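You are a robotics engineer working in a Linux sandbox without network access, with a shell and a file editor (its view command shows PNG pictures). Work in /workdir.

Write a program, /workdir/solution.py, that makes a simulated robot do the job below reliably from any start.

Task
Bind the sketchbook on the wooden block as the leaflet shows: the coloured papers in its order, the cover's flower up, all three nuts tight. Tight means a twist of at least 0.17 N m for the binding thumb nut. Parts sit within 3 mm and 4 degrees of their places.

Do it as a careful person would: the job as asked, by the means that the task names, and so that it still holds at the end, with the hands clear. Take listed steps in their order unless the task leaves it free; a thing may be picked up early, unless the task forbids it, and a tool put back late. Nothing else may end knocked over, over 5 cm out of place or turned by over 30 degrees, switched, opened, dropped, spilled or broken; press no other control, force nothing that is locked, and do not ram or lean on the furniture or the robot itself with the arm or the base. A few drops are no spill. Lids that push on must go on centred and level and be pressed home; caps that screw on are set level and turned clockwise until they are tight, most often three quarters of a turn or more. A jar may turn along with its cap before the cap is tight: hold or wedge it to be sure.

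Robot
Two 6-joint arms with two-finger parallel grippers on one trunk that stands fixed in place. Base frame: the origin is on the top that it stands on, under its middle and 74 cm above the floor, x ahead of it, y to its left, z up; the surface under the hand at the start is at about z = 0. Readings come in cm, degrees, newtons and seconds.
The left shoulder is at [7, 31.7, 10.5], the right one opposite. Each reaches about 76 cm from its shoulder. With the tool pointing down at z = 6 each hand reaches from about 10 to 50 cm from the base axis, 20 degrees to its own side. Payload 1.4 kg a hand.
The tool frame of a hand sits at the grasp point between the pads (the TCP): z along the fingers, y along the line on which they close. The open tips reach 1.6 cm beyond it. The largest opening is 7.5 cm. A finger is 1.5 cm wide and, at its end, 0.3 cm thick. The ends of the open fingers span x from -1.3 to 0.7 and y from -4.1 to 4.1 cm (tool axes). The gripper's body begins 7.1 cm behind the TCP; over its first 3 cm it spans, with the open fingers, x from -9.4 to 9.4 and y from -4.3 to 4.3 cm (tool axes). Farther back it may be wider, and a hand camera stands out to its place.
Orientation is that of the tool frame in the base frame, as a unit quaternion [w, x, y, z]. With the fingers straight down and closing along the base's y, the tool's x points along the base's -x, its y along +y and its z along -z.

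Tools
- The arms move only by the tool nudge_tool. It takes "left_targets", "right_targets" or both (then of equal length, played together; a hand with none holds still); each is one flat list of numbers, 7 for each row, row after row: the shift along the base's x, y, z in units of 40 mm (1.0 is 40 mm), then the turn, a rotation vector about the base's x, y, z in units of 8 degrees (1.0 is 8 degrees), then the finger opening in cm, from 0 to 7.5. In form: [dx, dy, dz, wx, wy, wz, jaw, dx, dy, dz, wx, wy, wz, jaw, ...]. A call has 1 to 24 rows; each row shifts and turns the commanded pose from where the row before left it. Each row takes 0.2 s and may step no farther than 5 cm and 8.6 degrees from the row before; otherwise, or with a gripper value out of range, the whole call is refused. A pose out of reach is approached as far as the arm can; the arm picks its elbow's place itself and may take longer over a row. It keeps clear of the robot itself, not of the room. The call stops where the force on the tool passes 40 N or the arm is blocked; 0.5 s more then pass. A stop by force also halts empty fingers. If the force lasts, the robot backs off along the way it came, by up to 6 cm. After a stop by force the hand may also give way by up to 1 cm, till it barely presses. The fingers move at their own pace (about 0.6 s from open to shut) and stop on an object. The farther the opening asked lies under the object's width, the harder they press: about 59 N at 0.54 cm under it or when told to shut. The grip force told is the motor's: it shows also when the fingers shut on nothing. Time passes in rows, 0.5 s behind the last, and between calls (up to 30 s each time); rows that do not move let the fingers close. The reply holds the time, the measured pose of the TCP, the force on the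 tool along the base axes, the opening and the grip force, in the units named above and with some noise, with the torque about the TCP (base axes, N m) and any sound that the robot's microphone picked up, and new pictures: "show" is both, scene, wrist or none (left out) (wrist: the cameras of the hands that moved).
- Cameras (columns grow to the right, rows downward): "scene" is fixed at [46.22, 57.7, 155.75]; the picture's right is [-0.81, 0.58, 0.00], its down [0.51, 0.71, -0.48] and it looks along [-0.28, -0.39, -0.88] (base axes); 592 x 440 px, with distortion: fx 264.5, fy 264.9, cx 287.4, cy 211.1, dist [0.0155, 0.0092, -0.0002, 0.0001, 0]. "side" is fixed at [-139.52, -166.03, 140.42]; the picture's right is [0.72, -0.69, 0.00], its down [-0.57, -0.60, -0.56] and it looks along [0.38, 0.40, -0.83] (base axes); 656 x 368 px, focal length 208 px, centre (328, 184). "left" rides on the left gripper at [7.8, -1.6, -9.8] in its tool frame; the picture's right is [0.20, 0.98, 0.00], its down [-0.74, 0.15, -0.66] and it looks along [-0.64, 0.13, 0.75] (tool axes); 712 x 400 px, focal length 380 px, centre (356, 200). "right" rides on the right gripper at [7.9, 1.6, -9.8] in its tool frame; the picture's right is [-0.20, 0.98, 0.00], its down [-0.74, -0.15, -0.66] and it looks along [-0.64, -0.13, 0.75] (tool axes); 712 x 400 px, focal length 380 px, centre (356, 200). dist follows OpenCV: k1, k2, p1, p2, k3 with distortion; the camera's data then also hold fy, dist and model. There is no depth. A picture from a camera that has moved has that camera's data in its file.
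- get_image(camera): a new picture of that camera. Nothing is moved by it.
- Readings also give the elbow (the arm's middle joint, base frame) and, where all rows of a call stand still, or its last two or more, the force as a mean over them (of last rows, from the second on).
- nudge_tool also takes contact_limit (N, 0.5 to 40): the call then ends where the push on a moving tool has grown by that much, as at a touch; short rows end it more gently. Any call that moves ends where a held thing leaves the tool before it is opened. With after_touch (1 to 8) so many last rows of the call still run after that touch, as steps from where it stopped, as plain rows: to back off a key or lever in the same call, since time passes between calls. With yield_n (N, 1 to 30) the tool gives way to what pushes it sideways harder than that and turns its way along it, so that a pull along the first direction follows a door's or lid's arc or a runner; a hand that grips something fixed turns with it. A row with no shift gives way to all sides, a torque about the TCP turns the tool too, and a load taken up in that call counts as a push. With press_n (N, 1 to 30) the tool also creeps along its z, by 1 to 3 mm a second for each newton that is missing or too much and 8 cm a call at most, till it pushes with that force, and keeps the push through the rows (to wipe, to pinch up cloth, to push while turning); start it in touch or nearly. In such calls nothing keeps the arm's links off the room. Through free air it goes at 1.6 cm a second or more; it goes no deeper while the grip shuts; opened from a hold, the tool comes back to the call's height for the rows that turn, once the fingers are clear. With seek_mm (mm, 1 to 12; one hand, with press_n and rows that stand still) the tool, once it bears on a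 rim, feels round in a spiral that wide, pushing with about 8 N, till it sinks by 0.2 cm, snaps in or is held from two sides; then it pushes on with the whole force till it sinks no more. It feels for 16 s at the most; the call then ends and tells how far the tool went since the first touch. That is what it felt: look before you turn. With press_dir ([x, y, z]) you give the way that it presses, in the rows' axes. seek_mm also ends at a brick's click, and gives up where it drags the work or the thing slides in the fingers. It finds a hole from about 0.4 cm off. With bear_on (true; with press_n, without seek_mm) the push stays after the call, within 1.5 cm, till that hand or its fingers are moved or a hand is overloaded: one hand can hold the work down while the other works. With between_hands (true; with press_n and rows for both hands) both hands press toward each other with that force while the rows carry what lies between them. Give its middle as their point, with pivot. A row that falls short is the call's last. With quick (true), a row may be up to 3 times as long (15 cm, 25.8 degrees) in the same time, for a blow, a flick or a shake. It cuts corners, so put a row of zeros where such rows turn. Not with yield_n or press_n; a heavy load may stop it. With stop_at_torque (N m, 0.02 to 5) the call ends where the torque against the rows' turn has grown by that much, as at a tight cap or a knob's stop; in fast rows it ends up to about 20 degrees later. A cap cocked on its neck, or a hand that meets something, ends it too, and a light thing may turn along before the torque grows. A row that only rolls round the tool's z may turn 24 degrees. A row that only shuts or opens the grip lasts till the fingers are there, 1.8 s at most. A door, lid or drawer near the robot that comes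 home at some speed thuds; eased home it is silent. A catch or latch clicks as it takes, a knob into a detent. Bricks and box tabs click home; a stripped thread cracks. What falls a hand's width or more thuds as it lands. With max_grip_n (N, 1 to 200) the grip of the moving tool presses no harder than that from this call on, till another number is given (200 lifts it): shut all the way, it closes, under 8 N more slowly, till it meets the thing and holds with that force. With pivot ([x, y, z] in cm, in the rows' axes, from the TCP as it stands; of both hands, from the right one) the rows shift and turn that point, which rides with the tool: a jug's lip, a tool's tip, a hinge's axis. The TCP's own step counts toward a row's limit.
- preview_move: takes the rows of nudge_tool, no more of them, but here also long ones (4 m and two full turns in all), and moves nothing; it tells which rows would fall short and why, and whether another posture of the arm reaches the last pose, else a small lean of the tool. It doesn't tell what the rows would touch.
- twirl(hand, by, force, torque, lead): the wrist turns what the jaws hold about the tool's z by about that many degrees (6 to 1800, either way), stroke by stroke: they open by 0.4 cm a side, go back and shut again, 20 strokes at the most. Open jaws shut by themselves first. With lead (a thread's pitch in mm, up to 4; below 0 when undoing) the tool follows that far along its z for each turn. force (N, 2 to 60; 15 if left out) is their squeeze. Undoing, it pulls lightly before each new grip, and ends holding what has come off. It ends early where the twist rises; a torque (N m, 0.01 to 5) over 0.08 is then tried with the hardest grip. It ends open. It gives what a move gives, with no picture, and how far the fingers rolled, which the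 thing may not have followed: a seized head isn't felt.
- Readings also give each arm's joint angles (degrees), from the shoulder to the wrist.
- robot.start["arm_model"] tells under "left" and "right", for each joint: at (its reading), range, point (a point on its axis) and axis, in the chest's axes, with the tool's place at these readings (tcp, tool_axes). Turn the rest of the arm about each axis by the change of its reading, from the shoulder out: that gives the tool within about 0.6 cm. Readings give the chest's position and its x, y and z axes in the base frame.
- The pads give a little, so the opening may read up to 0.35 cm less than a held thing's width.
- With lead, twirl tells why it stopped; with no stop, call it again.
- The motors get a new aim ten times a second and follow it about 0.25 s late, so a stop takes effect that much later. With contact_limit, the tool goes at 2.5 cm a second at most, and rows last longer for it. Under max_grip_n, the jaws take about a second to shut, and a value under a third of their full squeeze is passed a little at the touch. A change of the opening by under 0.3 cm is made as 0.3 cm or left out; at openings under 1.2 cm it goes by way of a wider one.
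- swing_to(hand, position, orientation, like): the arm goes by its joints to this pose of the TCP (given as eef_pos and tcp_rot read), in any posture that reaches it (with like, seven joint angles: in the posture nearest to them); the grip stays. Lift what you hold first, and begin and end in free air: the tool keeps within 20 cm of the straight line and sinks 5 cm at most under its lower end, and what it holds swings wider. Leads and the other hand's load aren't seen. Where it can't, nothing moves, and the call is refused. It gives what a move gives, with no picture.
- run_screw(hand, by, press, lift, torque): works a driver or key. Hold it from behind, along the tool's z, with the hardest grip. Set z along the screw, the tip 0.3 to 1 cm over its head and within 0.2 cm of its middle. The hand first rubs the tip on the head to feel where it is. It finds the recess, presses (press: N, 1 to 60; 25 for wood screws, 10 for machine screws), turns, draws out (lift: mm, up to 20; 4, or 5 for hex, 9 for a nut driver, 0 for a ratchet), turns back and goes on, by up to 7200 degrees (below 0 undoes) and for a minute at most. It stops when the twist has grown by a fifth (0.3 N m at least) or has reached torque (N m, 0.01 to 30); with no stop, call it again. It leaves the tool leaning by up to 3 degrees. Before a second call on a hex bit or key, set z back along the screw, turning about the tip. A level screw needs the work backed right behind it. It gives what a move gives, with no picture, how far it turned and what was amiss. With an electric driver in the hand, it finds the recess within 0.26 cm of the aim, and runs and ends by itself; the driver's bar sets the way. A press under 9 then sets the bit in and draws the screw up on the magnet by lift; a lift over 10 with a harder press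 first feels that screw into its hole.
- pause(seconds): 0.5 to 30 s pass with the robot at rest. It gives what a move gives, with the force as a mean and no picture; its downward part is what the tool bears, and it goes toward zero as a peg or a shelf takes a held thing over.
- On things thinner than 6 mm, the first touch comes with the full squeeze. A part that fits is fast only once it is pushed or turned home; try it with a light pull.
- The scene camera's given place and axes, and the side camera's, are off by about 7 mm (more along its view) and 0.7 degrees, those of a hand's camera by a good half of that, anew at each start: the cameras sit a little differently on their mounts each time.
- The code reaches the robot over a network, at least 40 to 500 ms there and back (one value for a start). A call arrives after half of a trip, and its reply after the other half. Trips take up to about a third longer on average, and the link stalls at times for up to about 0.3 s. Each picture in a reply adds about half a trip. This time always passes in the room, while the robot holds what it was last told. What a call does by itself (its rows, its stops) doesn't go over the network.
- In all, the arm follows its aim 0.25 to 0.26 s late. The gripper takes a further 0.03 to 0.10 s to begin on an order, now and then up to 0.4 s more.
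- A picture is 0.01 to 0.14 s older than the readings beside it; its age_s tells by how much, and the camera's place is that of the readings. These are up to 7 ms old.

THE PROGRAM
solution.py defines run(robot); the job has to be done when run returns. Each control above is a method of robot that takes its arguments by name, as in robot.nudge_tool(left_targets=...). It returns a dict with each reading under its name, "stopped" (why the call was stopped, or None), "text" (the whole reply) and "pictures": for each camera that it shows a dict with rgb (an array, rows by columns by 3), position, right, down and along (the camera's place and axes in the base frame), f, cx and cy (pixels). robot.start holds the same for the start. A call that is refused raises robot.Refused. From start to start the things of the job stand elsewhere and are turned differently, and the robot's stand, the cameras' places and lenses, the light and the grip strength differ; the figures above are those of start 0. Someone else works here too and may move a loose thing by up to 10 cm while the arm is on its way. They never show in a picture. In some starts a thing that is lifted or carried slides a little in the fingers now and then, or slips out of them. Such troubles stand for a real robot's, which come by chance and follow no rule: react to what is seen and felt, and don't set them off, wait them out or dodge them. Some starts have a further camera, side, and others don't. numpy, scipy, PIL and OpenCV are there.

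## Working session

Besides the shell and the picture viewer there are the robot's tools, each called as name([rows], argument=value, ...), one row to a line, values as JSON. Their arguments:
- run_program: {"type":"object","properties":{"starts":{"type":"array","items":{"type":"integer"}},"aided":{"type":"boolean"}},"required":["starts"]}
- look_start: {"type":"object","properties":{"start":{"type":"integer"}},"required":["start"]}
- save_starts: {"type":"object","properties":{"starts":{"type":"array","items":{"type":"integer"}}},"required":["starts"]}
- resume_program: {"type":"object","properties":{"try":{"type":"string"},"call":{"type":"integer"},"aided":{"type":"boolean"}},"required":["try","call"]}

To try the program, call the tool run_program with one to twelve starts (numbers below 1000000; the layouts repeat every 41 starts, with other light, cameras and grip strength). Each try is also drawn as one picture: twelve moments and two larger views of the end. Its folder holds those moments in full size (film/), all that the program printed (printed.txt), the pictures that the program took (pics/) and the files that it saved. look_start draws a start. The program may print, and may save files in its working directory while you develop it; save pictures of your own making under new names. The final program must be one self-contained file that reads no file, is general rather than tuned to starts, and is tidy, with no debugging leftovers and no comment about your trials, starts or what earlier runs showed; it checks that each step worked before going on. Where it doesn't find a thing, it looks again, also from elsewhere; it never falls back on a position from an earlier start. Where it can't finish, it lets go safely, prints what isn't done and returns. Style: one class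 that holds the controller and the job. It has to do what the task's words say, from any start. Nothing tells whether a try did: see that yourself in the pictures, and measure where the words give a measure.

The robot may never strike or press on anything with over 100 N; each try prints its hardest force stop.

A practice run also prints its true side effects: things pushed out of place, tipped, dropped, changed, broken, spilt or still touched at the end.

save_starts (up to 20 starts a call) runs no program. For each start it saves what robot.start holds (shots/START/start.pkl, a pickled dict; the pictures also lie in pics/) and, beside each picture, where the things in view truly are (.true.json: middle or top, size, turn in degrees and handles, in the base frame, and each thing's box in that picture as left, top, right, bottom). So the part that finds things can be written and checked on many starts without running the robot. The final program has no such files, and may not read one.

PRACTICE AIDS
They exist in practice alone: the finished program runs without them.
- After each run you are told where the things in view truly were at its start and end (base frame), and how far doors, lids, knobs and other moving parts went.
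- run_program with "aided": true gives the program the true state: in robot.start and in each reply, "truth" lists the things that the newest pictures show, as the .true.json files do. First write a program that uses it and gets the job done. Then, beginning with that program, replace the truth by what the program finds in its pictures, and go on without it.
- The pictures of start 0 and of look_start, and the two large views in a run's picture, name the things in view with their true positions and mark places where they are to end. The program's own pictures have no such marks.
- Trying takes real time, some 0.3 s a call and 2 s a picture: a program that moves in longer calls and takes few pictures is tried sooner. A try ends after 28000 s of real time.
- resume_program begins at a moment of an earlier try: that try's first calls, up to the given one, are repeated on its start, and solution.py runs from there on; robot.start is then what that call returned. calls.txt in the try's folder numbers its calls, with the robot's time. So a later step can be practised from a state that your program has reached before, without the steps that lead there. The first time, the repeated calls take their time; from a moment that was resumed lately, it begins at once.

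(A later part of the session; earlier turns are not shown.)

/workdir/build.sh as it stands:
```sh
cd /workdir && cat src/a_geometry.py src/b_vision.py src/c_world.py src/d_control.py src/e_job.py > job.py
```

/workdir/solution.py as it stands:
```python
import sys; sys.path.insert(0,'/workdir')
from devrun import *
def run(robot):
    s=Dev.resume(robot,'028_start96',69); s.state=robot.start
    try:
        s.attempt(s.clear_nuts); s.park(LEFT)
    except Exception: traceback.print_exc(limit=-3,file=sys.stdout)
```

```bash
cd /workdir && cat src/e_job.py
```

```text
    # What the hands hold.

    def hold_at(self, hand, goal):
        """The TCP's pose that puts what the hand holds at the goal."""
        return goal @ inverse(self.held[hand][1])

    def note_held(self, hand, pose):
        self.held[hand] = (self.held[hand][0], inverse(self.tool(hand)) @ pose)

    def take(self, hand, name):
        self.held[hand] = (name, inverse(self.tool(hand)) @ self.pose_of(name))
        self.held_width[hand] = self.state[hand + "_width"]
        self.poses.pop(name, None)

    def let_go(self, hand, opening, lands=None):
        name = self.held[hand][0]
        self.poses[name] = self.pose_of(name) if lands is None else lands
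        del self.held[hand]
        self.jaws(hand, opening)

    def lose(self, hand):
        name = self.held[hand][0]
        self.last_seen[name] = self.pose_of(name)
        del self.held[hand]
        return self.Failed("the %s slipped out of the %s hand" % (name, hand))

    def forget(self, name):
        self.last_seen[name] = self.poses.pop(name)

    # Getting to know the table.

    def survey_left(self):
        """Finds the board and the loose parts, and calibrates the left arm on the board."""
        with suppress(self.Short):
            self.lift(LEFT, 4, pace=1.5)
        views = []
        for posture in SURVEY[LEFT]:
            self.swing(LEFT, posture)
            views.append(self.look(LEFT))
        if len(self.sightings[LEFT]) < 4:
            raise self.Failed("the left camera did not find the board")
        self.detect(["bar"], views)
        self.detect(NUTS, views)
        self.park(LEFT)
        self.prior[RIGHT][:2] = carry(motion(self.model[LEFT][:6]), np.subtract(FOOT[RIGHT], FOOT[LEFT]))[:2]
        self.prior[RIGHT][5] = self.model[LEFT][5]
        self.doubt[RIGHT][:2] = 2.5
        self.model[RIGHT] = self.prior[RIGHT].copy()
        self.covariance[RIGHT] = np.diag(self.doubt[RIGHT] ** 2)

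    def survey_right(self):
        """Calibrates the right arm on the board."""
        with suppress(self.Short):
            self.step(RIGHT, np.array([-2.0, 0, 3.0, 0, 0, 0]))
        for posture in SURVEY[RIGHT]:
            self.swing(RIGHT, posture)
            self.look(RIGHT)
        self.park(RIGHT)
        if len(self.sightings[RIGHT]) < 3:
            raise self.Failed("the right camera did not find the board")

    def candidates(self, name, shape, views, ways, spots):
        """The resting poses that best match the edges in the views, well apart from each other."""
        scene, found = self.scene([name]), []
        spots = spots[distances(scene[1:], spots + [0, 0, 1]) > 0.5]
        visible = [in_sight(view, spots + [0, 0, 1]) for view in views]
        for view, seen in zip(views, visible):
            seen[seen] = ~hidden(scene[1:], view.camera[:3, 3], spots[seen] + [0, 0, 1])
        for way in ways:
            points, directions = outline(shape, carry(inverse(way), [0.0, 0, 40]), 1.5)
            poses = np.tile(way, (len(spots), 1, 1))
            poses[:, :3, 3] += spots
            total = np.zeros(len(spots))
            for view, seen in zip(views, visible):
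                score = edge_score(view, poses[seen], points, directions, 4 if name in NUTS else 8)
                total[seen] += np.maximum(score / len(points) - 0.15, 0)
            found += [(total[k], poses[k]) for k in np.argsort(-total)[:300] if total[k] > 0]
        return apart([pose for _, pose in sorted(found, key=lambda option: -option[0])], 8)

    def detect(self, names, views):
        """Searches the views for parts of one kind and notes where they are."""
        name, views, fits = names[0], [view for view in views if view.located], []
        if name in NUTS:
            shape, doubt, search, share, points = NUT_FROM_AFAR, spread((0.2, 0.2, 0.1), (8, 8, 0.01)), {}, 0.85, 20
        else:
            shape, doubt, search = self.shapes[name], spread(0.5, (5, 5, 3)), {"tries": 1000, "step": 0.5}
            share, points = 0.75, 60
        fresh = [unexplained(view, self.scene()) for view in views]
        for ways, spots in resting_ways(name):
            for pose in self.candidates(name, shape, fresh, ways, spots):
                near = [view for view in views if in_sight(view, pose[None, :3, 3])[0]]
                fit = near and self.sight(near, name, doubt, shape, pose, **search)
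                if (fit and fit.share > share and fit.matched > points * min(len(views), 3)
                        and (name not in NUTS or min(slant(view, fit.pose) for view in near) < 78)):
                    fits.append(fit)
            if fits and name not in NUTS:
                break
        for fit in sorted(fits, key=lambda fit: -fit.share):
            missing = [name for name in names if name not in self.poses]
            known = [self.poses[name][:3, 3] for name in NUTS if name in self.poses]
            if missing and (name not in NUTS or all(norm(fit.pose[:3, 3] - other) > 1.5 for other in known)):
                level = name in NUTS and fit.pose[2, 2] > np.cos(12 * DEG)
                self.poses[missing[0]] = shift(*fit.pose[:3, 3]) if level else fit.pose

    def detect_sheet(self, name, views):
        """Searches the views for a sheet that has left its slot and may lean on other things in any way."""
        views, scene = [view for view in views if view.located], self.scene()
        poses = search_anywhere([unexplained(view, scene) for view in views], sheet_shape(0),
                                fallen_sheets(self.last_seen[name][:3, 3], self.random))
        fits = [self.sight(views, name, spread(0.8, 6), expected=pose, tries=2000, step=0.5) for pose in poses]
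        fits.append(self.sight(views, name, spread((0.5, 2, 0.1), (0.3, 1.5, 3)), expected=slot_pose(*SLOTS[name]),
                               tries=2000, step=0.5))
        fits = [fit for fit in fits if fit.share > 0.8 and fit.matched > 100
                and (distances(scene, carry(fit.pose, sheet_points(1))) < 0).mean() < 0.25]
        if fits:
            self.poses[name] = max(fits, key=lambda fit: fit.share * fit.matched).pose
            self.tumbled.add(name)

    def outlooks(self, place):
        """Postures from which the left camera sees a place from a few sides."""
        tilts, spins = self.random.uniform(-DEG, DEG, (2, 800, 1)) * [[[0, 0, 0, 32, 0, 0]], [[0, 0, 0, 0, 0, 180]]]
        cameras = (shift(*place) @ motion(self.random.permutation(spins)) @ motion(tilts) @ motion(spins)
                   @ DOWN @ shift(0, 0, -36) @ turn(x=-13))
        joints, chosen = self.solve(LEFT, cameras @ inverse(MOUNT[LEFT])), []
        for k in np.flatnonzero(supple(joints) & (joint_room(joints) > 10)):
            if (len(chosen) < 3 and all(norm(cameras[k, :3, 3] - cameras[other, :3, 3]) > 12 for other in chosen)
                    and self.clearance(LEFT, joints[k:k + 1]) > 4):
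                chosen.append(k)
        return list(joints[chosen])

    def find(self, name):
        """Looks for a part from several sides of where it was last, and then all round."""
        def remoteness(posture):
            local = carry(inverse(self.true_camera(LEFT, self.model[LEFT], np.array(posture, float))), place)
            return norm(local[:2] * [1, 1.8]) / max(local[2], 1)

        views, detect = [], partial(self.detect_sheet, name) if name in ORDER else partial(self.detect, [name])
        guess = self.random.uniform((-22, -32), (4, 40))
        place = np.r_[self.last_seen[name][:2, 3] if name in self.last_seen else guess, 3]
        self.jaws(LEFT, WIDEST)
        self.park(RIGHT)
        self.trim[LEFT] = np.eye(4)
        for posture in self.outlooks(place) + sorted(SURVEY[LEFT], key=remoteness):
            if self.clearance(LEFT, np.array([posture], float)) > 1:
                with suppress(self.Failed):
                    self.swing(LEFT, posture)
                views.append(self.look(LEFT))
                if len(views) in ((4, 6, 9) if name in ORDER else (2, 3, 5, 9)):
                    detect(views)
                if name in self.poses:
                    return
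        detect(views)
        if name not in self.poses:
            raise self.Failed("the %s was not found" % name)

    # Picking things up from above with the left hand.

    def roomiest(self, options, opening, goals=lambda choice: [], without=(), extra=(), shut=None, wanted=0.55):
        """Of (cost, TCP pose, choice) options, the choice that the left hand can come down on with most room."""
        best, chosen, things = -99, None, self.scene(without) + list(extra)
        within_reach = joint_room(self.solve(LEFT, np.reshape([tool for _, tool, _ in options], (-1, 4, 4)))) > 2
        for cost, tool, choice in sorted(compress(options, within_reach), key=lambda option: option[0]):
            if -cost < best:
                break
            tools = [tool, shift(0, 0, 0.5) @ tool, tool @ shift(0, 0, -2.5), tool @ shift(0, 0, -APPROACH),
                     shift(0, 0, 4) @ tool]
            joints = self.solve(LEFT, tools + goals(choice))
            room = joint_room(joints).min()
            if room > 2:
                free = self.clearance(LEFT, joints[:5], opening, without=without, extra=extra)
                if shut and free.min() > -0.2:
                    free = np.append(free, self.clearance(LEFT, joints[5:6], shut, without=without) - 0.1)
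                between = carry(tool, [(0, -1, 0.8), (0, 1, 0.8), (1, 0, 0.8)])
                blind = np.mean([hidden(things, (pose @ MOUNT[LEFT])[:3, 3], between) for pose in tools[2:4]])
                score = (min(room - 8, 0) / 4 + min(room - 40, 0) / 100 + 4 * min(free[1:].min() - wanted, 0)
                         - 4 * blind - cost)
                if free.min() > -0.08 and score > best and not self.meets_itself(joints[[3, 2, 1, 4]], opening):
                    best, chosen = score, choice
        return chosen

    def vary(self, name):
        """A random cost that grows with the misses, so that another grasp is tried."""
        return self.random.uniform(0, self.misses[name])

    def choose_grasp(self, name, grasps, goals=(), without=(), extra=()):
        """The part's pose, turned in its symmetry, and a grasp that can both fetch it and put it at the goals."""
        poses = [self.poses[name] @ turn(z=yaw) for yaw in LOOSE[name].turns]
        options = [(cost + self.vary(name), pose @ grasp, (pose, grasp)) for cost, grasp in grasps for pose in poses]
        options = [option for option in options if abs(option[1][2, 1]) < 0.3 or name not in NUTS]
        return self.roomiest(options, LOOSE[name].opening, lambda choice: [goal @ choice[1] for goal in goals],
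                             without=(name, *without), extra=extra, wanted=0.55 + self.misses[name] / 4)

    def still_there(self, name):
        """Looks at a part that is about to be grasped, unless something hides it."""
        view = self.look(LEFT)
        if len(seen_edges(view, self.shapes[name], self.poses[name], self.scene([name]), 0.2)[0]) < 30:
            return True
        doubt = spread((0.3, 0.3, 0.1), (0.3, 0.3, 0.01) if name in NUTS else (1, 1, 2))
        fit = self.sight([view], name, doubt, tries=1500, step=0.2)
        if fit.share < 0.6 or fit.matched < 15:
            return False
        self.poses[name] = fit.pose
        return True

    def grasp(self, name, grasp):
        """Takes a part where it lies; looks twice on the way, as it may have been moved."""
        part = LOOSE[name]
        self.misses[name] += 1
        self.jaws(LEFT, part.opening)
        self.travel(LEFT, self.poses[name] @ grasp @ shift(0, 0, -APPROACH))
        for back in (2.2, 0):
            if not self.still_there(name):
                break
            self.line(LEFT, self.poses[name] @ grasp @ shift(0, 0, -back), pace=0.8, within=0.07 + back / 20)
        else:
            if part.width - 0.45 < self.jaws(LEFT, 0, max_grip_n=part.force) < part.width + 0.3:
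                self.misses[name] = 0
                self.take(LEFT, name)
                self.lift(LEFT, 4)
                return True
            self.jaws(LEFT, part.opening)
        self.forget(name)
        self.back_off(LEFT, 3)
        return False

    def fetch(self, name, goals=()):
        """Takes a part so that it can be put at the goals; one that lies awkwardly is first moved."""
        for _ in range(6):
            if LEFT in self.held:
                return
            if name not in self.poses:
                self.find(name)
            choice = self.choose_grasp(name, LOOSE[name].fitting, goals)
            if choice and choice[0][2, 2] > 0.96:
                self.poses[name] = choice[0]
                self.grasp(name, choice[1])
            elif not self.set_aside(name):
                self.forget(name)
                raise self.Failed("there is no way to grasp the " + name)
        if LEFT not in self.held:
            raise self.Failed("the %s could not be picked up" % name)

    def set_aside(self, name):
        """Moves a part to a free place on the board, where it stands upright; tells whether there was a way to."""
        choice = self.choose_grasp(name, LOOSE[name].moving)
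        if choice is None:
            return name in NUTS and self.shove(name)
        self.poses[name] = choice[0]
        if self.grasp(name, choice[1]):
            self.put_down()
        return True

    def shove(self, name):
        """Pushes a nut that cannot be grasped to where there is more room; tells whether there was a way to."""
        place, options, foot = self.poses[name][:3, 3], [], motion(self.model[LEFT][:6])
        things = self.scene([name]) + placed(foot, ARM_BASE) + KEEP_OUT[1:]
        for yaw, far in product(range(0, 360, 15), (5, 9)):
            ways = np.linspace(0, far, 4)[:, None] * np.r_[-turn(z=yaw)[:3, 0], 0, 0, 0]
            path = place + ways[:, :3]
            free = distances(things, path + [0, 0, 0.9])
            if free.min() > min(free[0], NUT_RADIUS) - 0.1 and path[-1, 1] < 40:
                room = min(distances(things[1:], path[-1:] + [0, 0, 3])[0], norm(path[-1, :2] - foot[:2, 3]) - 9)
                for side, lean in product((0, -12, 12, -24, 24, -32, 32, -38, 38), (0, 15)):
                    fork = turn(z=yaw) @ shift(2.3, 0, -0.2) @ turn(x=side) @ pinch(0, lean)
                    joints = self.solve(LEFT, motion(ways) @ shift(*place) @ fork)
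                    if joint_room(joints).min() > 3 and self.clearance(LEFT, joints, FORK_OPENING, None, [name]).min() > 0:
                        options.append((max(6 - room, 0) + abs(side) / 60 + self.vary(name), shift(*place) @ fork,
                                        (fork, motion(ways[-1]))))
        choice = options and self.roomiest(options, FORK_OPENING, without=[name])
        if not choice:
            return False
        fork, way = choice
        self.misses[name] += 1
        self.jaws(LEFT, FORK_OPENING)
        self.travel(LEFT, shift(*place) @ fork @ shift(0, 0, -APPROACH))
< truncated lines 277-509 >
...(carry(hold, ours[:, :3]), carry(grasp, theirs[:, :3])) - ours[:, 3:] - theirs[:, 3]).min() < 0.8:
            return None
        giving = self.solve(giver, places[:, None] @ np.array([hold, off_sheet(hold)]))
        within_reach = joint_room(giving).min(1) > 8
        places, giving = places[within_reach], giving[within_reach]
        for side in (1, -1) if len(places) else ():
            view = grasp @ shift(1.1, 10 * side, -1.5) @ turn(y=23)
            taking = self.solve(taker, places[:, None] @ np.array([grasp, grasp @ shift(0, 0, -5), view]))
            joints = np.concatenate([giving, taking], 1)
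            room = np.where(supple(joints), joint_room(joints), 0).min(1)
            for k in np.argsort(-room)[:min(20, (room > 8).sum())]:
                sheet = placed(places[k], self.shapes[name])
                if (self.clearance(taker, taking[k], SHEET_OPENING, None, [name], sheet, giving[k, 0]).min() > 0.8
                        and self.clearance(giver, giving[k], SHEET_OPENING, None, [name], (), taking[k, 0]).min() > 0.8
                        and self.clearance(giver, giving[k, :1], 0, (name, inverse(hold)), facing=PARKED[taker]) > 2):
                    return places[k], grasp, view
        return None

    def plan_pass(self, name, giver):
        """The other hand takes its usual grasp if it can, and else one from which the giver can take its own."""
        taker, hold = OTHER[giver], inverse(self.held[giver][1])
        plan = (self.meeting(name, giver, hold, SHEET_GRASP[taker], HANDOVER[None])
                or self.meeting(name, giver, hold, SHEET_GRASP[taker]))
        if plan:
            return plan
        for grasp in self.random.permutation([grasp for cost, grasp, _ in EDGE_PINCHES if cost < 0.35])[:120]:
            option = self.meeting(name, giver, hold, grasp)
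            if option and self.meeting(name, taker, grasp, SHEET_GRASP[giver]):
                return option
            plan = plan or option
        if not plan:
            raise self.Failed("the hands cannot meet at the " + name)
        return plan

    def pass_sheet(self, name):
        """The free hand looks at the sheet in the other hand and takes it over."""
        (giver, (_, in_hand)), = self.held.items()
        taker = OTHER[giver]
        if name != "front cover" and inverse(in_hand)[1, 3] * SHEET_GRASP[giver][1, 3] < 0:
            self.held[giver] = (name, in_hand @ turn(x=180))
        self.jaws(taker, SHEET_OPENING)
        self.park(taker)
        place, grasp, view = self.plan_pass(name, giver)
        self.travel(giver, self.hold_at(giver, place), pace=2.5)
        self.travel(taker, self.pose_of(name) @ view, within=1)
        view = self.look(taker)
        pose = self.sight_widely(view, name, spread(0.6, 3), spread(1, (4, 4, 20)), 0.5, step=0.25)
        self.note_held(giver, right_way_round(view, name, pose) if name in self.tumbled else pose)
        self.tumbled.discard(name)
        if norm(gap(place, self.pose_of(name)) / spread(3, 15)) > 1:
            return
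        self.travel(taker, pose @ grasp @ shift(0, 0, -5))
        self.line(taker, pose @ grasp, pace=1, within=0.2)
        if self.jaws(taker, 0, max_grip_n=200) < thickness(name) / 3:
            self.jaws(taker, SHEET_OPENING)
            self.back_off(taker, 5)
            raise self.Failed("the %s hand missed the %s" % (taker, name))
        self.take(taker, name)
        hold = inverse(self.held.pop(giver)[1])
        self.jaws(giver, SHEET_OPENING)
        self.step(giver, gap(pose @ hold, pose @ off_sheet(hold)))

    def fetch_sheet(self, name):
        """Gets a sheet into the right hand, by the edge that will overhang the block."""
        if RIGHT in self.held:
            self.travel(RIGHT, self.hold_at(RIGHT, HANDOVER), pace=2.5)
        elif LEFT not in self.held:
            self.draw_sheet(name)
        for _ in range(8):
            if RIGHT in self.held and norm(gap(np.eye(4), self.held[RIGHT][1] @ SHEET_GRASP[RIGHT]) / spread(2, 15)) < 1:
                return
            self.pass_sheet(name)
        raise self.Failed("the %s did not get into the right hand" % name)

    def watch_sheet(self, name, along, about_):
        shape = self.shapes[name] + holes(SHEET_HOLES, thickness(name))
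        return self.sight_widely(self.snap(LEFT), name, spread(along, about_), spread(1, 6), 0.45, shape, 0.25)

    def thread_sheet(self, name, stack):
        """The right hand slips the sheet over the posts while the left camera watches from above."""
        self.watch_posts()
        bar, thick = self.poses["bar"], thickness(name)
        tips = carry(bar, [0, 0, POST_TOP])[2]
        drop = np.clip(tips - 1 - thick - stack, 0.2, 1.2)
        tilt = np.arcsin((1.55 - drop) / (SHEET_WIDTH / 2 + SHEET_HOLES)) / DEG
        closely = partial(self.watch_sheet, name, 0.15, 0.7)

        def over(posts, height, lean=tilt):
            return shift(0, 0, height + thick / 2 - posts[2, 3]) @ posts @ turn(y=lean) @ shift(-SHEET_HOLES, 0, 0)

        self.travel(RIGHT, self.hold_at(RIGHT, over(bar, tips + 3)), pace=2.5)
        self.align(RIGHT, over(bar, tips + 1.2), partial(self.watch_sheet, name, 0.6, 3), 0.3)
        self.align(RIGHT, over(bar, tips + 0.35), closely, 0.07)
        self.slip_in(RIGHT, over(bar, tips - 0.8), closely, [(SHEET_HOLES, 0, -thick / 2)], tips - 0.25)
        for height in np.linspace(tips - 0.8, stack + drop, int((tips - 0.8 - stack - drop) / 1.2) + 2)[1:]:
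            self.line(RIGHT, self.hold_at(RIGHT, over(SEAT, height)), pace=0.3, corrections=0)
            self.note_held(RIGHT, closely())
        self.threaded.append(name)
        self.under_sheet = True
        self.let_go(RIGHT, thick + 0.7, over(SEAT, stack, 0))

    def leave_sheet(self):
        """Draws the right fingers out sideways from a sheet on the posts, and raises them."""
        for ahead in (0, 0.4, 0.8):
            inside = carry(self.tool(RIGHT), [0.7, 0, FINGERTIP])[1] + SHEET_LENGTH / 2
            with suppress(self.Short):
                self.step(RIGHT, np.array([ahead, -inside - 0.9, 0, 0, 0, 0]), pace=0.6)
                break
        else:
            raise self.Failed("the right hand did not get out from under the sheet")
        self.under_sheet = False
        self.lift(RIGHT, 4)

    def lay_sheet(self, name):
        stack = BLOCK_TOP + sum(thickness(below) for below in ORDER[:ORDER.index(name)])
        if name not in self.threaded:
            self.fetch_sheet(name)
            self.thread_sheet(name, stack)
        if self.under_sheet:
            self.leave_sheet()
        self.park(RIGHT)
        pose, top = self.watch_sheet(name, (0.15, 0.15, 0.2), (0.5, 1.5, 0.5)), stack + thickness(name)
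        if carry(pose, [SHEET_HOLES, 0, thickness(name) / 2])[2] > top + 0.5:
            self.poses[name] = pose
            self.tamp(top)
            raise self.Failed("the %s had not slid down" % name)
        del self.poses[name]
        self.poses["stack"] = shift(pose[0, 3], pose[1, 3], (BLOCK_TOP + top) / 2) @ turn(z=heading(pose))
        self.shapes["stack"] = sheet_shape(top - BLOCK_TOP)

    def tamp(self, top):
        """Pushes whatever hangs on the posts down with the shut left fingers."""
        self.jaws(LEFT, 0.3)
        for y in (-PITCH / 2, PITCH / 2):
            above = shift(GROOVE_X, y, STACK_TOP + 2.5) @ pinch(0, 10, 0)
            self.travel(LEFT, above)
            self.lift(LEFT, top - STACK_TOP - 2.7, pace=0.3, contact_limit=10)
            self.line(LEFT, above)
        self.watch_posts()

    # The spine strip.

    def lay_strip(self):
        if "strip" not in self.threaded:
            self.thread_strip()
        fit = self.sight([self.watch_posts()], "strip", spread((0.1, 0.1, 0.15), 0.5))
        if fit.share < 0.6:
            self.threaded.remove("strip")
            self.forget("strip")
            raise self.Failed("the strip does not lie on the cover")
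        self.poses["strip"] = fit.pose

    def thread_strip(self):
        if LEFT not in self.held:
            self.watch_posts()
        bar = self.poses["bar"]
        tips = carry(bar, [0, 0, POST_TOP])[2]

        def over(height):
            return shift(0, 0, height + STRIP_THICK / 2 - bar[2, 3]) @ bar @ turn(y=-4)

        closely = partial(self.watch_held, 0.1, 0.5)
        self.fetch("strip", [over(STACK_TOP), over(tips + 2)])
        self.travel(LEFT, self.hold_at(LEFT, over(tips + 2)), pace=2.5)
        self.align(LEFT, over(tips + 1), partial(self.watch_held, 0.3, 2), 0.2)
        self.align(LEFT, over(tips + 0.3), closely, 0.07)
        self.slip_in(LEFT, over(STACK_TOP + 0.2), closely, [(0, 0, -STRIP_THICK / 2)], tips - 0.25)
        self.threaded.append("strip")
        self.let_go(LEFT, 3.2, over(STACK_TOP) @ turn(y=4))
        self.back_off(LEFT, 3)

    # The nuts.

    def start_nut(self, name, post):
        """Sets a nut on a post's tip and gives it a first turn."""
        on_tip = shift(GROOVE_X, post, BLOCK_TOP + POST_TOP + NUT_HEIGHT / 2) @ turn(z=NUT_START)
        self.fetch(name, [on_tip @ shift(0, 0, 2), on_tip @ turn(z=STROKE_END - NUT_START)])
        self.watch_posts()
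        tip = carry(self.poses["bar"], [0, post, POST_TOP])
        on_tip[:3, 3] = tip + [0, 0, NUT_HEIGHT / 2]
        self.travel(LEFT, self.hold_at(LEFT, shift(0, 0, 2) @ on_tip), pace=2.5)
        self.align(LEFT, shift(0, 0, 1) @ on_tip, partial(self.watch_held, 0.15, 1), 0.2, 0)
        closely = partial(self.watch_held, 0.08, 0.3)
        self.align(LEFT, shift(0, 0, 0.4) @ on_tip, closely, 0.06, 0)
        self.slip_in(LEFT, shift(0, 0, -0.5) @ on_tip, closely, [(0, 0, -NUT_HEIGHT / 2)], tip[2] - 0.12)
        tool, self.poses[name] = self.tool(LEFT), shift(0, 0, -0.35) @ on_tip
        del self.held[LEFT]
        self.through(LEFT, [about(tip, [0, 0, 0, 0, 0, yaw * DEG]) @ tool
                            for yaw in np.linspace(0, STROKE_END - NUT_START, 14)], press_n=2, press_dir=[0, 0, -1])
        self.jaws(LEFT, NUT_OPENING)
        fit = self.sight([self.look(LEFT)], name, spread(0.15, (2, 2, 0.01)), tries=1500, step=0.12)
        self.poses[name] = fit.pose
        rest = gap(on_tip, fit.pose)
        if fit.share < 0.55 or norm(rest[:2]) > 0.3 or rest[2] > -0.05 or norm(rest[3:5]) > 8 * DEG:
            if fit.share < 0.55:
                self.forget(name)
            raise self.Failed("the %s did not take to its post" % name)

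    def on_nut(self, name, yaw):
        """The TCP's pose for turning a nut that sits on its post."""
        return shift(*self.poses[name][:2, 3], STACK_TOP + STRIP_THICK + NUT_HEIGHT / 2 + 0.05) @ turn(z=yaw) @ NUT_GRASP

    def turn_nut(self, name, start, end, **options):
        """Swings the hand about the nut's axis from one heading to another."""
        yaws = np.linspace(start, end, int(abs(end - start) / 8) + 2)
        return self.through(LEFT, [self.on_nut(name, yaw) for yaw in yaws], **options)

    def hand_yaw(self):
        return heading(self.tool(LEFT) @ inverse(NUT_GRASP))

    def regrip(self, name, force):
        self.jaws(LEFT, NUT_OPENING)
        if norm(gap(self.tool(LEFT), self.on_nut(name, 0))[:3]) > 2:
            self.travel(LEFT, self.on_nut(name, 0) @ shift(0, 0, -2.5))
            self.line(LEFT, self.on_nut(name, 0), pace=0.6, corrections=0)
        self.turn_nut(name, self.hand_yaw(), STROKE_START)
        self.line(LEFT, self.on_nut(name, STROKE_START), within=0.1, corrections=1)
        if self.jaws(LEFT, 0, max_grip_n=force) < 1.9:
            raise self.Failed("the fingers missed the " + name)

    def release_nut(self):
        self.jaws(LEFT, NUT_OPENING)
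        self.back_off(LEFT, 3)

    def run_down(self, name):
        """Turns a nut stroke by stroke until it begins to press the stack."""
        for _ in range(18):
            self.regrip(name, LOOSE[name].force)
            if not self.turn_nut(name, STROKE_START, STROKE_END, stop_at_torque=0.12):
                return self.release_nut()
        raise self.Failed("the %s does not run down" % name)

    def tighten(self, name):
        """Turns a nut on in small steps until it is hard on its seat, well beyond the twist that is asked for."""
        for twist in (0.55, 0.55, 0.55, 0.55, 0.45, 0.35):
            self.regrip(name, 50)
            for yaw in range(STROKE_START, STROKE_END, -7):
                self.turn_nut(name, yaw, yaw - 7)
                if self.state["left_ft_torque"][2] > twist:
                    return self.release_nut()
        raise self.Failed("the %s does not come tight" % name)

    # The whole job.

    def steps(self):
        steps = [("survey", self.survey_left), ("survey", self.survey_right), ("post bar", self.seat_bar),
                 ("clearing the nuts", self.clear_nuts)]
        steps += [(name, partial(self.lay_sheet, name)) for name in ORDER] + [("spine strip", self.lay_strip)]
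        for name, post in zip(NUTS, POSTS):
            steps += [(name, partial(self.start_nut, name, post)), ("running down " + name, partial(self.run_down, name))]
        return steps + [("tightening " + name, partial(self.tighten, name)) for name in NUTS]

    def recover(self):
        """Opens empty fingers and raises a hand that is close to something."""
        for hand in [LEFT] if self.under_sheet else FOOT:
            if hand not in self.held and self.opening[hand] < 0.5:
                self.jaws(hand, self.state[hand + "_width"] + 1)
            if not self.parked(hand) and self.clearance(hand, self.joints(hand)[None], load=self.held.get(hand)) < 1:
                with suppress(self.Short):
                    self.lift(hand, 3.5)

    def attempt(self, step):
        for tries_left in range(7, -1, -1):
            try:
                return step()
            except self.Failed as trouble:
                print("Trouble: %s." % trouble)
                self.recover()
                if not tries_left:
                    raise

    def withdraw(self):
        """Lowers whatever is still held on to what lies below, and takes the hands away."""
        for hand in (RIGHT, LEFT):
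            with suppress(self.Failed, self.robot.Refused):
                if hand in self.held:
                    for _ in range(4):
                        self.lift(hand, -max(self.clearance(hand, self.joints(hand)[None], load=self.held[hand])[0], 0))
                    self.let_go(hand, self.state[hand + "_width"] + 1)
                    self.back_off(hand, 4)
                elif hand == RIGHT and self.under_sheet:
                    self.leave_sheet()
                self.park(hand)

    def work(self):
        steps = self.steps()
        try:
            while steps:
                self.attempt(steps[0][1])
                del steps[0]
        except (self.Failed, self.robot.Refused) as trouble:
            print("Stopped, as %s. Not done: %s." % (trouble, ", ".join(title for title, _ in steps)))
        self.withdraw()


def run(robot):
    Binder(robot).work()
```

```bash
cd /workdir && cat runs/029_start96/dev.log | cut -c1-220 | head -90; cat runs/029_start96/printed.txt | head
```

```text
 69 SHOVE nut 2
 70  jaws left 0.7 F[3. 0. 0.] T[-0.02  0.    0.02] w0.74 g 0.2
 70  route left 1 vias to [ 17.  -3. 129.  82.  11. -76.] 0.1s
 72 locate left 0.88 76  [0.14 -0.08 -0.03 | 0.08 -0.25 -0.27]
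 72 sight nut 2 0.82 59 at [-22.07 -4.61 0.98 | 42.35 27.39 -168.23] d [0.07 -0.05 0.11 | -0.09 0.29 0.07] truth [-22.1  -4.6   0.9] y74 t30 [-13.7   8.    1.5] y8 t0
 75  line left [-21.22  -2.31   2.14] err [0.05 0.09 0.00 | -0.03 -0.07 -0.20] F[1. 0. 0.] T[-0.02  0.04 -0.04] w0.74 room 18
 76  line left [-21.22 -11.31   2.14] err [-0.11 0.30 0.00 | 0.39 0.00 -0.67] F[-1.  0. -1.] T[ 0.   -0.01  0.  ] w0.74 room 17
 77  step left [2.12 -0.05 3.39 | 0.00 0.00 0.00] went [2.29 -0.20 3.19 | -0.17 -0.50 0.45] F[-2. -0. -0.] T[-0.01 -0.04 -0.02] w0.74
 77 SHOVED True 1s
 78  jaws left 7.5 F[ 1.  0. -1.] T[-0.02  0.03  0.01] w7.47 g 0.1
 78  route right 0 vias to [  5. -25. 120.  15.   0.  90.] 0.0s
 79  route left 1 vias to [ -5.   0.  82.  85. -40. -90.] 0.0s
 81 locate left 0.97 1139  [0.02 0.07 0.03 | 0.04 -0.05 0.06]
 81  route left 0 vias to [ 20.   0.  82.  85. -40. -90.] 0.0s
 83 locate left 0.93 1235  [0.02 0.04 0.03 | 0.09 0.02 0.02]
 83 detect 2 1s [('nut 2', '[-22.35 -12.70 0.59 | 0.00 0.00 0.00]')]  truth [-22.3 -12.7   0.6] y66 t0
 83 MARK clear_nuts t 157.2
 83  route left 0 vias to [ 60. -15.  92.  75.   0.   0.] 0.0s
```

View /workdir/runs/029_start96/film.png

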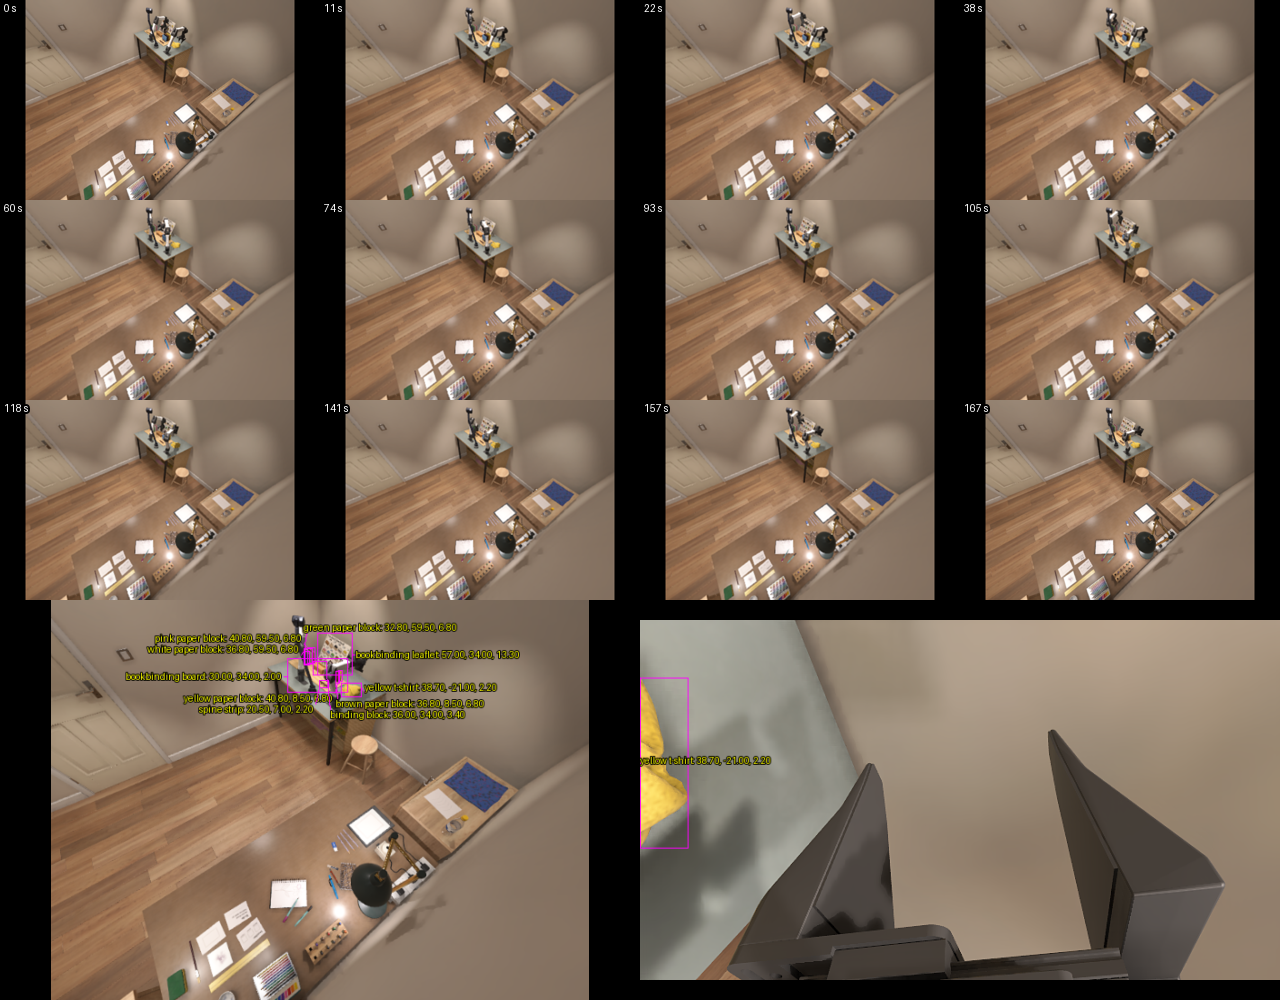

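```bash
cd /workdir && sed -n 275,512p src/e_job.py
```

```text
        self.jaws(LEFT, FORK_OPENING)
        self.travel(LEFT, shift(*place) @ fork @ shift(0, 0, -APPROACH))
        if self.still_there(name):
            start = shift(*self.poses[name][:3, 3]) @ fork
            self.line(LEFT, start, pace=0.8, contact_limit=10)
            self.line(LEFT, way @ start, pace=0.5, corrections=0, contact_limit=10)
            self.back_off(LEFT, 4)
            self.poses[name] = way @ self.poses[name]
        self.forget(name)
        return True

    def put_down(self):
        name, in_hand = self.held[LEFT]
        part, things, options = LOOSE[name], self.scene([name, "board"]) + board_shape()[1:], []
        room = distances(things, np.array([(x, y, 2) for x, y in SPARE_PLACES]))
        for k in np.argsort(-room)[:4]:
            for lean in part.leans:
                height = part.under * np.cos(lean * DEG) + part.half * abs(np.sin(lean * DEG)) + BOARD_TOP + 0.1
                for yaw in range(-180, 180, 20):
                    level = shift(*SPARE_PLACES[k], 0) @ turn(z=yaw)
                    goal = shift(0, 0, height) @ level @ turn(y=lean)
                    tool = goal @ inverse(in_hand)
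                    cost = abs(lean) / 10 + 5 * (1 + tool[2, 2]) + max(10 - room[k], 0) / 2
                    options.append((cost, tool, (goal, shift(0, 0, BOARD_TOP + part.under) @ level)))
        choice = self.roomiest(options, part.opening, without=[name])
        if choice is None:
            raise self.Failed("there is no free place for the " + name)
        self.travel(LEFT, self.hold_at(LEFT, shift(0, 0, 3) @ choice[0]), pace=2.5)
        self.note_held(LEFT, self.watch_held(0.2, 3))
        self.line(LEFT, self.hold_at(LEFT, shift(0, 0, 0.5) @ choice[0]), pace=0.6)
        self.lift(LEFT, -0.55, pace=0.2)
        self.let_go(LEFT, part.opening, choice[1])
        self.back_off(LEFT, 4)
        fit = self.sight([self.look(LEFT)], name, spread((0.6, 0.6, 0.05), (1, 1, 0.01 if name in NUTS else 4)), tries=3000)
        self.poses[name] = fit.pose
        if fit.share < 0.6:
            self.forget(name)

    def align(self, hand, goal, watch, within, lever=PITCH, rounds=6):
        """Brings what the hand holds to the goal; watch gives the pose at which it is seen."""
        for attempt in range(rounds + 1):
            pose = watch()
            self.note_held(hand, pose)
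            rest = gap(pose, goal)
            off = np.abs(rest[:2]).max() + lever * abs(rest[5])
            if off < within and abs(rest[2]) < 0.15 or attempt == rounds or norm(rest[:2]) > 3:
                break
            way = self.way_to(hand, self.hold_at(hand, goal))
            self.step(hand, way * (1 if norm(rest[:3]) > 0.3 else 0.7), pace=0.6)
        if off > 0.6:
            raise self.Failed("the %s could not be lined up" % self.held[hand][0])

    def slip_in(self, hand, goal, watch, points, below):
        """Lowers a part until these points of it are below a height; where it stays on a rim, it feels round."""
        self.line(hand, self.hold_at(hand, goal), pace=0.2, corrections=0)
        for radius in (0.2, 0.35, 0):
            pose = watch()
            self.note_held(hand, pose)
            if carry(pose, points)[:, 2].max() < below:
                return
            if radius:
                angles = np.linspace(0, 2 * np.pi, 11)
                circle = np.vstack([(0, 0), radius * np.c_[np.cos(angles), np.sin(angles)], (0, 0)])
                self.step(hand, gap(pose, goal) * [1, 1, 0, 0, 0, 1])
                self.play(hand, [np.r_[change, 0, 0, 0, 0] for change in np.diff(circle, axis=0)])
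        raise self.Failed("the %s did not slip into its place" % self.held[hand][0])

    def sight_widely(self, view, name, doubt, wide, least, shape=None, step=0.2):
        """A part's pose; it is sought more widely where it is not plainly seen at the expected place."""
        fit = self.sight([view], name, doubt, shape, tries=2000, step=step)
        if fit.share < 0.7:
            pinched = [inverse(in_hand)[:3, 3] for held, in_hand in self.held.values() if held == name]
            wider = self.sight([view], name, wide, shape, tries=10000, step=step, pivot=sum(pinched, np.zeros(3)))
            fit = wider if wider.share > fit.share + 0.12 else fit
        if fit.share < least:
            raise self.Failed("the %s is not seen where it should be" % name)
        return fit.pose

    def watch_held(self, along, about_):
        """Where the left camera sees the part in the left hand; it may have slid in the fingers."""
        name = self.held[LEFT][0]
        turns = np.array([1, 1, 0.01 if name in NUTS else 1])
        return self.sight_widely(self.look(LEFT), name, spread(along, about_ * turns), spread(0.4, 8 * turns), 0.45)

    def watch_posts(self):
        """Looks down on the block and notes where the posts' tips are."""
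        self.travel(LEFT, WATCH @ inverse(MOUNT[LEFT]), pace=2.5 if LEFT in self.held else 3.5)
        if LEFT not in self.held:
            self.jaws(LEFT, WIDEST)
        view = self.look(LEFT)
        self.poses["bar"] = SEAT
        self.poses["bar"] = self.sight_widely(view, "bar", spread((0.12, 0.12, 0.01), (0.01, 0.01, 0.5)),
                                              spread((0.6, 0.15, 0.01), (0.01, 0.01, 1)), 0.4, TIPS, 0.06)
        return view

    # The post bar.

    def seat_bar(self):
        self.fetch("bar", [SEAT, shift(0, 0, 3) @ SEAT])
        self.travel(LEFT, self.hold_at(LEFT, shift(0, 0, 3) @ SEAT), pace=2.5)
        self.align(LEFT, shift(0, 0, 1.5) @ SEAT, partial(self.watch_held, 0.3, 2), 0.15)
        closely = partial(self.watch_held, 0.1, 0.5)
        self.align(LEFT, shift(0, 0, 0.65) @ SEAT, closely, 0.06)
        self.slip_in(LEFT, shift(0, 0, -0.25) @ SEAT, closely, [(0, -PITCH, 0), (0, PITCH, 0)], SEAT[2, 3] + 0.22)
        self.let_go(LEFT, LOOSE["bar"].opening, SEAT)
        self.back_off(LEFT, 4)
        fit = self.sight([self.look(LEFT)], "bar", spread(0.2, 2), tries=1500)
        self.poses["bar"] = fit.pose
        rest = gap(SEAT, fit.pose)
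        if fit.share < 0.55:
            self.forget("bar")
        if fit.share < 0.55 or norm(rest[:2]) > 0.3 or rest[2] > 0.2 or norm(rest[3:]) > 3 * DEG:
            raise self.Failed("the bar does not sit in its groove")

    def clear_nuts(self):
        """Moves the nuts that the finished stack would put out of reach."""
        for name in NUTS * 3:
            if name in self.poses and not self.choose_grasp(name, LOOSE[name].fitting, without=ORDER, extra=FINISHED):
                self.set_aside(name)
                if name not in self.poses:
                    self.find(name)

    # The covers and papers.

    def draw_sheet(self, name):
        """The left hand takes a sheet: by its inner top corner in the rack, or where it can if it has fallen."""
        if name not in self.poses:
            self.find(name)
        opening = self.pinch_fallen(name) if name in self.tumbled else self.pinch_racked(name)
        if thickness(name) / 3 < self.jaws(LEFT, 0, max_grip_n=200) < 1:
            self.take(LEFT, name)
            way = self.way_up(self.pose_of(name))
            if self.through(LEFT, way, pace=1.2, contact_limit=9 + 3 * self.misses[name]):
                return
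            self.line(LEFT, way[0], corrections=0, contact_limit=9)
            self.let_go(LEFT, opening)
        self.jaws(LEFT, opening)
        raise self.give_up(name)

    def give_up(self, name):
        self.back_off(LEFT, APPROACH)
        self.forget(name)
        self.misses[name] += 1
        return self.Failed("the left hand did not get the " + name)

    def resight(self, name, doubt, least):
        fit = self.sight([self.look(LEFT)], name, doubt)
        if fit.share < least:
            self.forget(name)
            raise self.Failed("the %s is not where it was" % name)
        self.poses[name] = fit.pose
        return fit.pose

    def pinch_racked(self, name):
        """Brings the open fingers round the corner of a sheet in its slot; gives their opening."""
        above = self.poses[name] @ SHEET_GRASP[LEFT] @ shift(0, 0, -APPROACH)
        leaning = about(above[:3, 3], np.arange(13)[:, None] * [0, 0, 0, 0, -DEG, 0]) @ above
        self.jaws(LEFT, SHEET_OPENING)
        self.travel(LEFT, leaning[np.argmax(np.minimum(joint_room(self.solve(LEFT, leaning)), 10))])
        pose = self.resight(name, spread((0.02, 0.05, 0.15), (0.3, 1.5, 0.1)), 0.6)
        self.line(LEFT, pose @ SHEET_GRASP[LEFT], pace=1)
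        return SHEET_OPENING

    def pinch_fallen(self, name):
        """Brings the open fingers round the edge of a fallen sheet, scooping it up if need be; gives their opening."""
        choice = self.choose_pinch(name)
        if choice is None:
            self.drag_sheet(name)
            self.find(name)
            choice = self.choose_pinch(name)
        if choice is None:
            self.forget(name)
            raise self.Failed("there is no way to grasp the " + name)
        opening, grasp, entry, rise = choice
        self.jaws(LEFT, opening)
        self.travel(LEFT, self.poses[name] @ entry @ shift(0, 0, -APPROACH))
        for back in (3.3, 0):
            pose = self.resight(name, spread(0.15, 0.7), 0.65)
            if not self.line(LEFT, pose @ entry @ shift(0, 0, -back), pace=1, within=0.08, contact_limit=10):
                raise self.give_up(name)
        if not np.allclose(entry, grasp):
            self.poses[name] = pose @ rise
            if not self.line(LEFT, pose @ rise @ grasp, pace=0.4, corrections=0, contact_limit=12):
                raise self.give_up(name)
        return opening

    def drag_sheet(self, name):
        """Slides a sheet that lies flat on the board until it overhangs the board's near edge."""
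        x, y, z = self.poses[name][:3, 3]
        way = np.array([-19.6 - x, np.clip(y, 20, 28) - y, 0, 0, 0, 0])
        tools = [shift(x, y, z + thickness(name) / 2) @ pinch(0, lean, yaw) for lean in (0, 15) for yaw in range(0, 360, 20)]
        tool = self.roomiest([(5 * tool[2, 2], tool, tool) for tool in tools], 2, lambda tool: [motion(way) @ tool], [name])
        if tool is not None and BOARD_TOP < z < 2.2 and x < -6 and y > -15:
            self.jaws(LEFT, 2)
            self.travel(LEFT, shift(0, 0, 3) @ tool)
            self.line(LEFT, shift(0, 0, 0.4) @ tool, pace=0.6)
            self.play(LEFT, [np.zeros(6)] * 6, press_n=4, press_dir=[0, 0, -1])
            self.step(LEFT, way, pace=0.6, press_n=4, press_dir=[0, 0, -1])
            self.lift(LEFT, 4)
            self.poses[name] = motion(way) @ self.poses[name]
        self.forget(name)

    def choose_pinch(self, name):
        """For a fallen sheet: a jaw opening, a grasp, the way into it and how the sheet rises meanwhile."""
        pose, thick = self.poses[name], thickness(name)
        for opening, pitches in ((2.2, (0,)), (1.4, (0,)), (SHEET_OPENING, (12, 21, 28, 35))):
            options, balls = [], hand_balls(LEFT, opening)
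            for (cost, grasp, depth), pitch in product(EDGE_PINCHES, pitches):
                if pitch or depth > -0.5:
                    entry, rise = scoop(pose, grasp, depth, pitch, (opening - thick) / 2 - 0.25)
                    if (distances(self.shapes[name], carry(entry, balls[:, :3])) - balls[:, 3]).min() > 0:
                        options.append((cost + pitch / 20 + self.vary(name), pose @ entry, (opening, grasp, entry, rise)))
            choice = self.roomiest(options, opening, lambda choice: [pose @ choice[3] @ choice[1]], [name], shut=thick)
            if choice:
                return choice
        return None

    def way_up(self, sheet):
        """The left TCP's poses that lift a sheet above the rack, leaning it no more than the arm needs."""
        way, leans = [self.tool(LEFT)], np.arange(41)
        for up in range(2, 17, 2):
            tools = shift(0, 0, up) @ about(np.r_[sheet[:2, 3], BOARD_TOP], leans[:, None] * [0, 0, 0, 0, -DEG, 0]) @ way[0]
            joints = self.solve(LEFT, tools)
            room = joint_room(joints)
            best = np.argmin(leans + 3 * np.maximum(13 - room, 0) + 99 * (leans > 3 * up - 4))
            if room[best] > 1 and self.room_among([], LEFT, joints[[best]], 0, None, self.joints(RIGHT), True) > 1:
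                way.append(tools[best])
                leans = leans[best:]
        return way

    def meeting(self, name, giver, hold, grasp, places=MEETINGS):
        """A place at which the other hand can see a held sheet and take it by the grasp, and its pose for seeing it."""
        taker = OTHER[giver]
        ours, theirs = hand_balls(giver, SHEET_OPENING), hand_balls(taker, SHEET_OPENING)
        if (cdist(carry(hold, ours[:, :3]), carry(grasp, theirs[:, :3])) - ours[:, 3:] - theirs[:, 3]).min() < 0.8:
            return None
        giving = self.solve(giver, places[:, None] @ np.array([hold, off_sheet(hold)]))
        within_reach = joint_room(giving).min(1) > 8
```

```bash
cd /workdir && sh build.sh && cp full_stub.py solution.py && cat solution.py && cp -r src src_v7
```

```text
import sys; sys.path.insert(0,'/workdir')
from devrun import *
def run(robot):
    s=Dev(Proxy(robot))
    try: s.work()
    except Exception: traceback.print_exc(limit=-3,file=sys.stdout)
```

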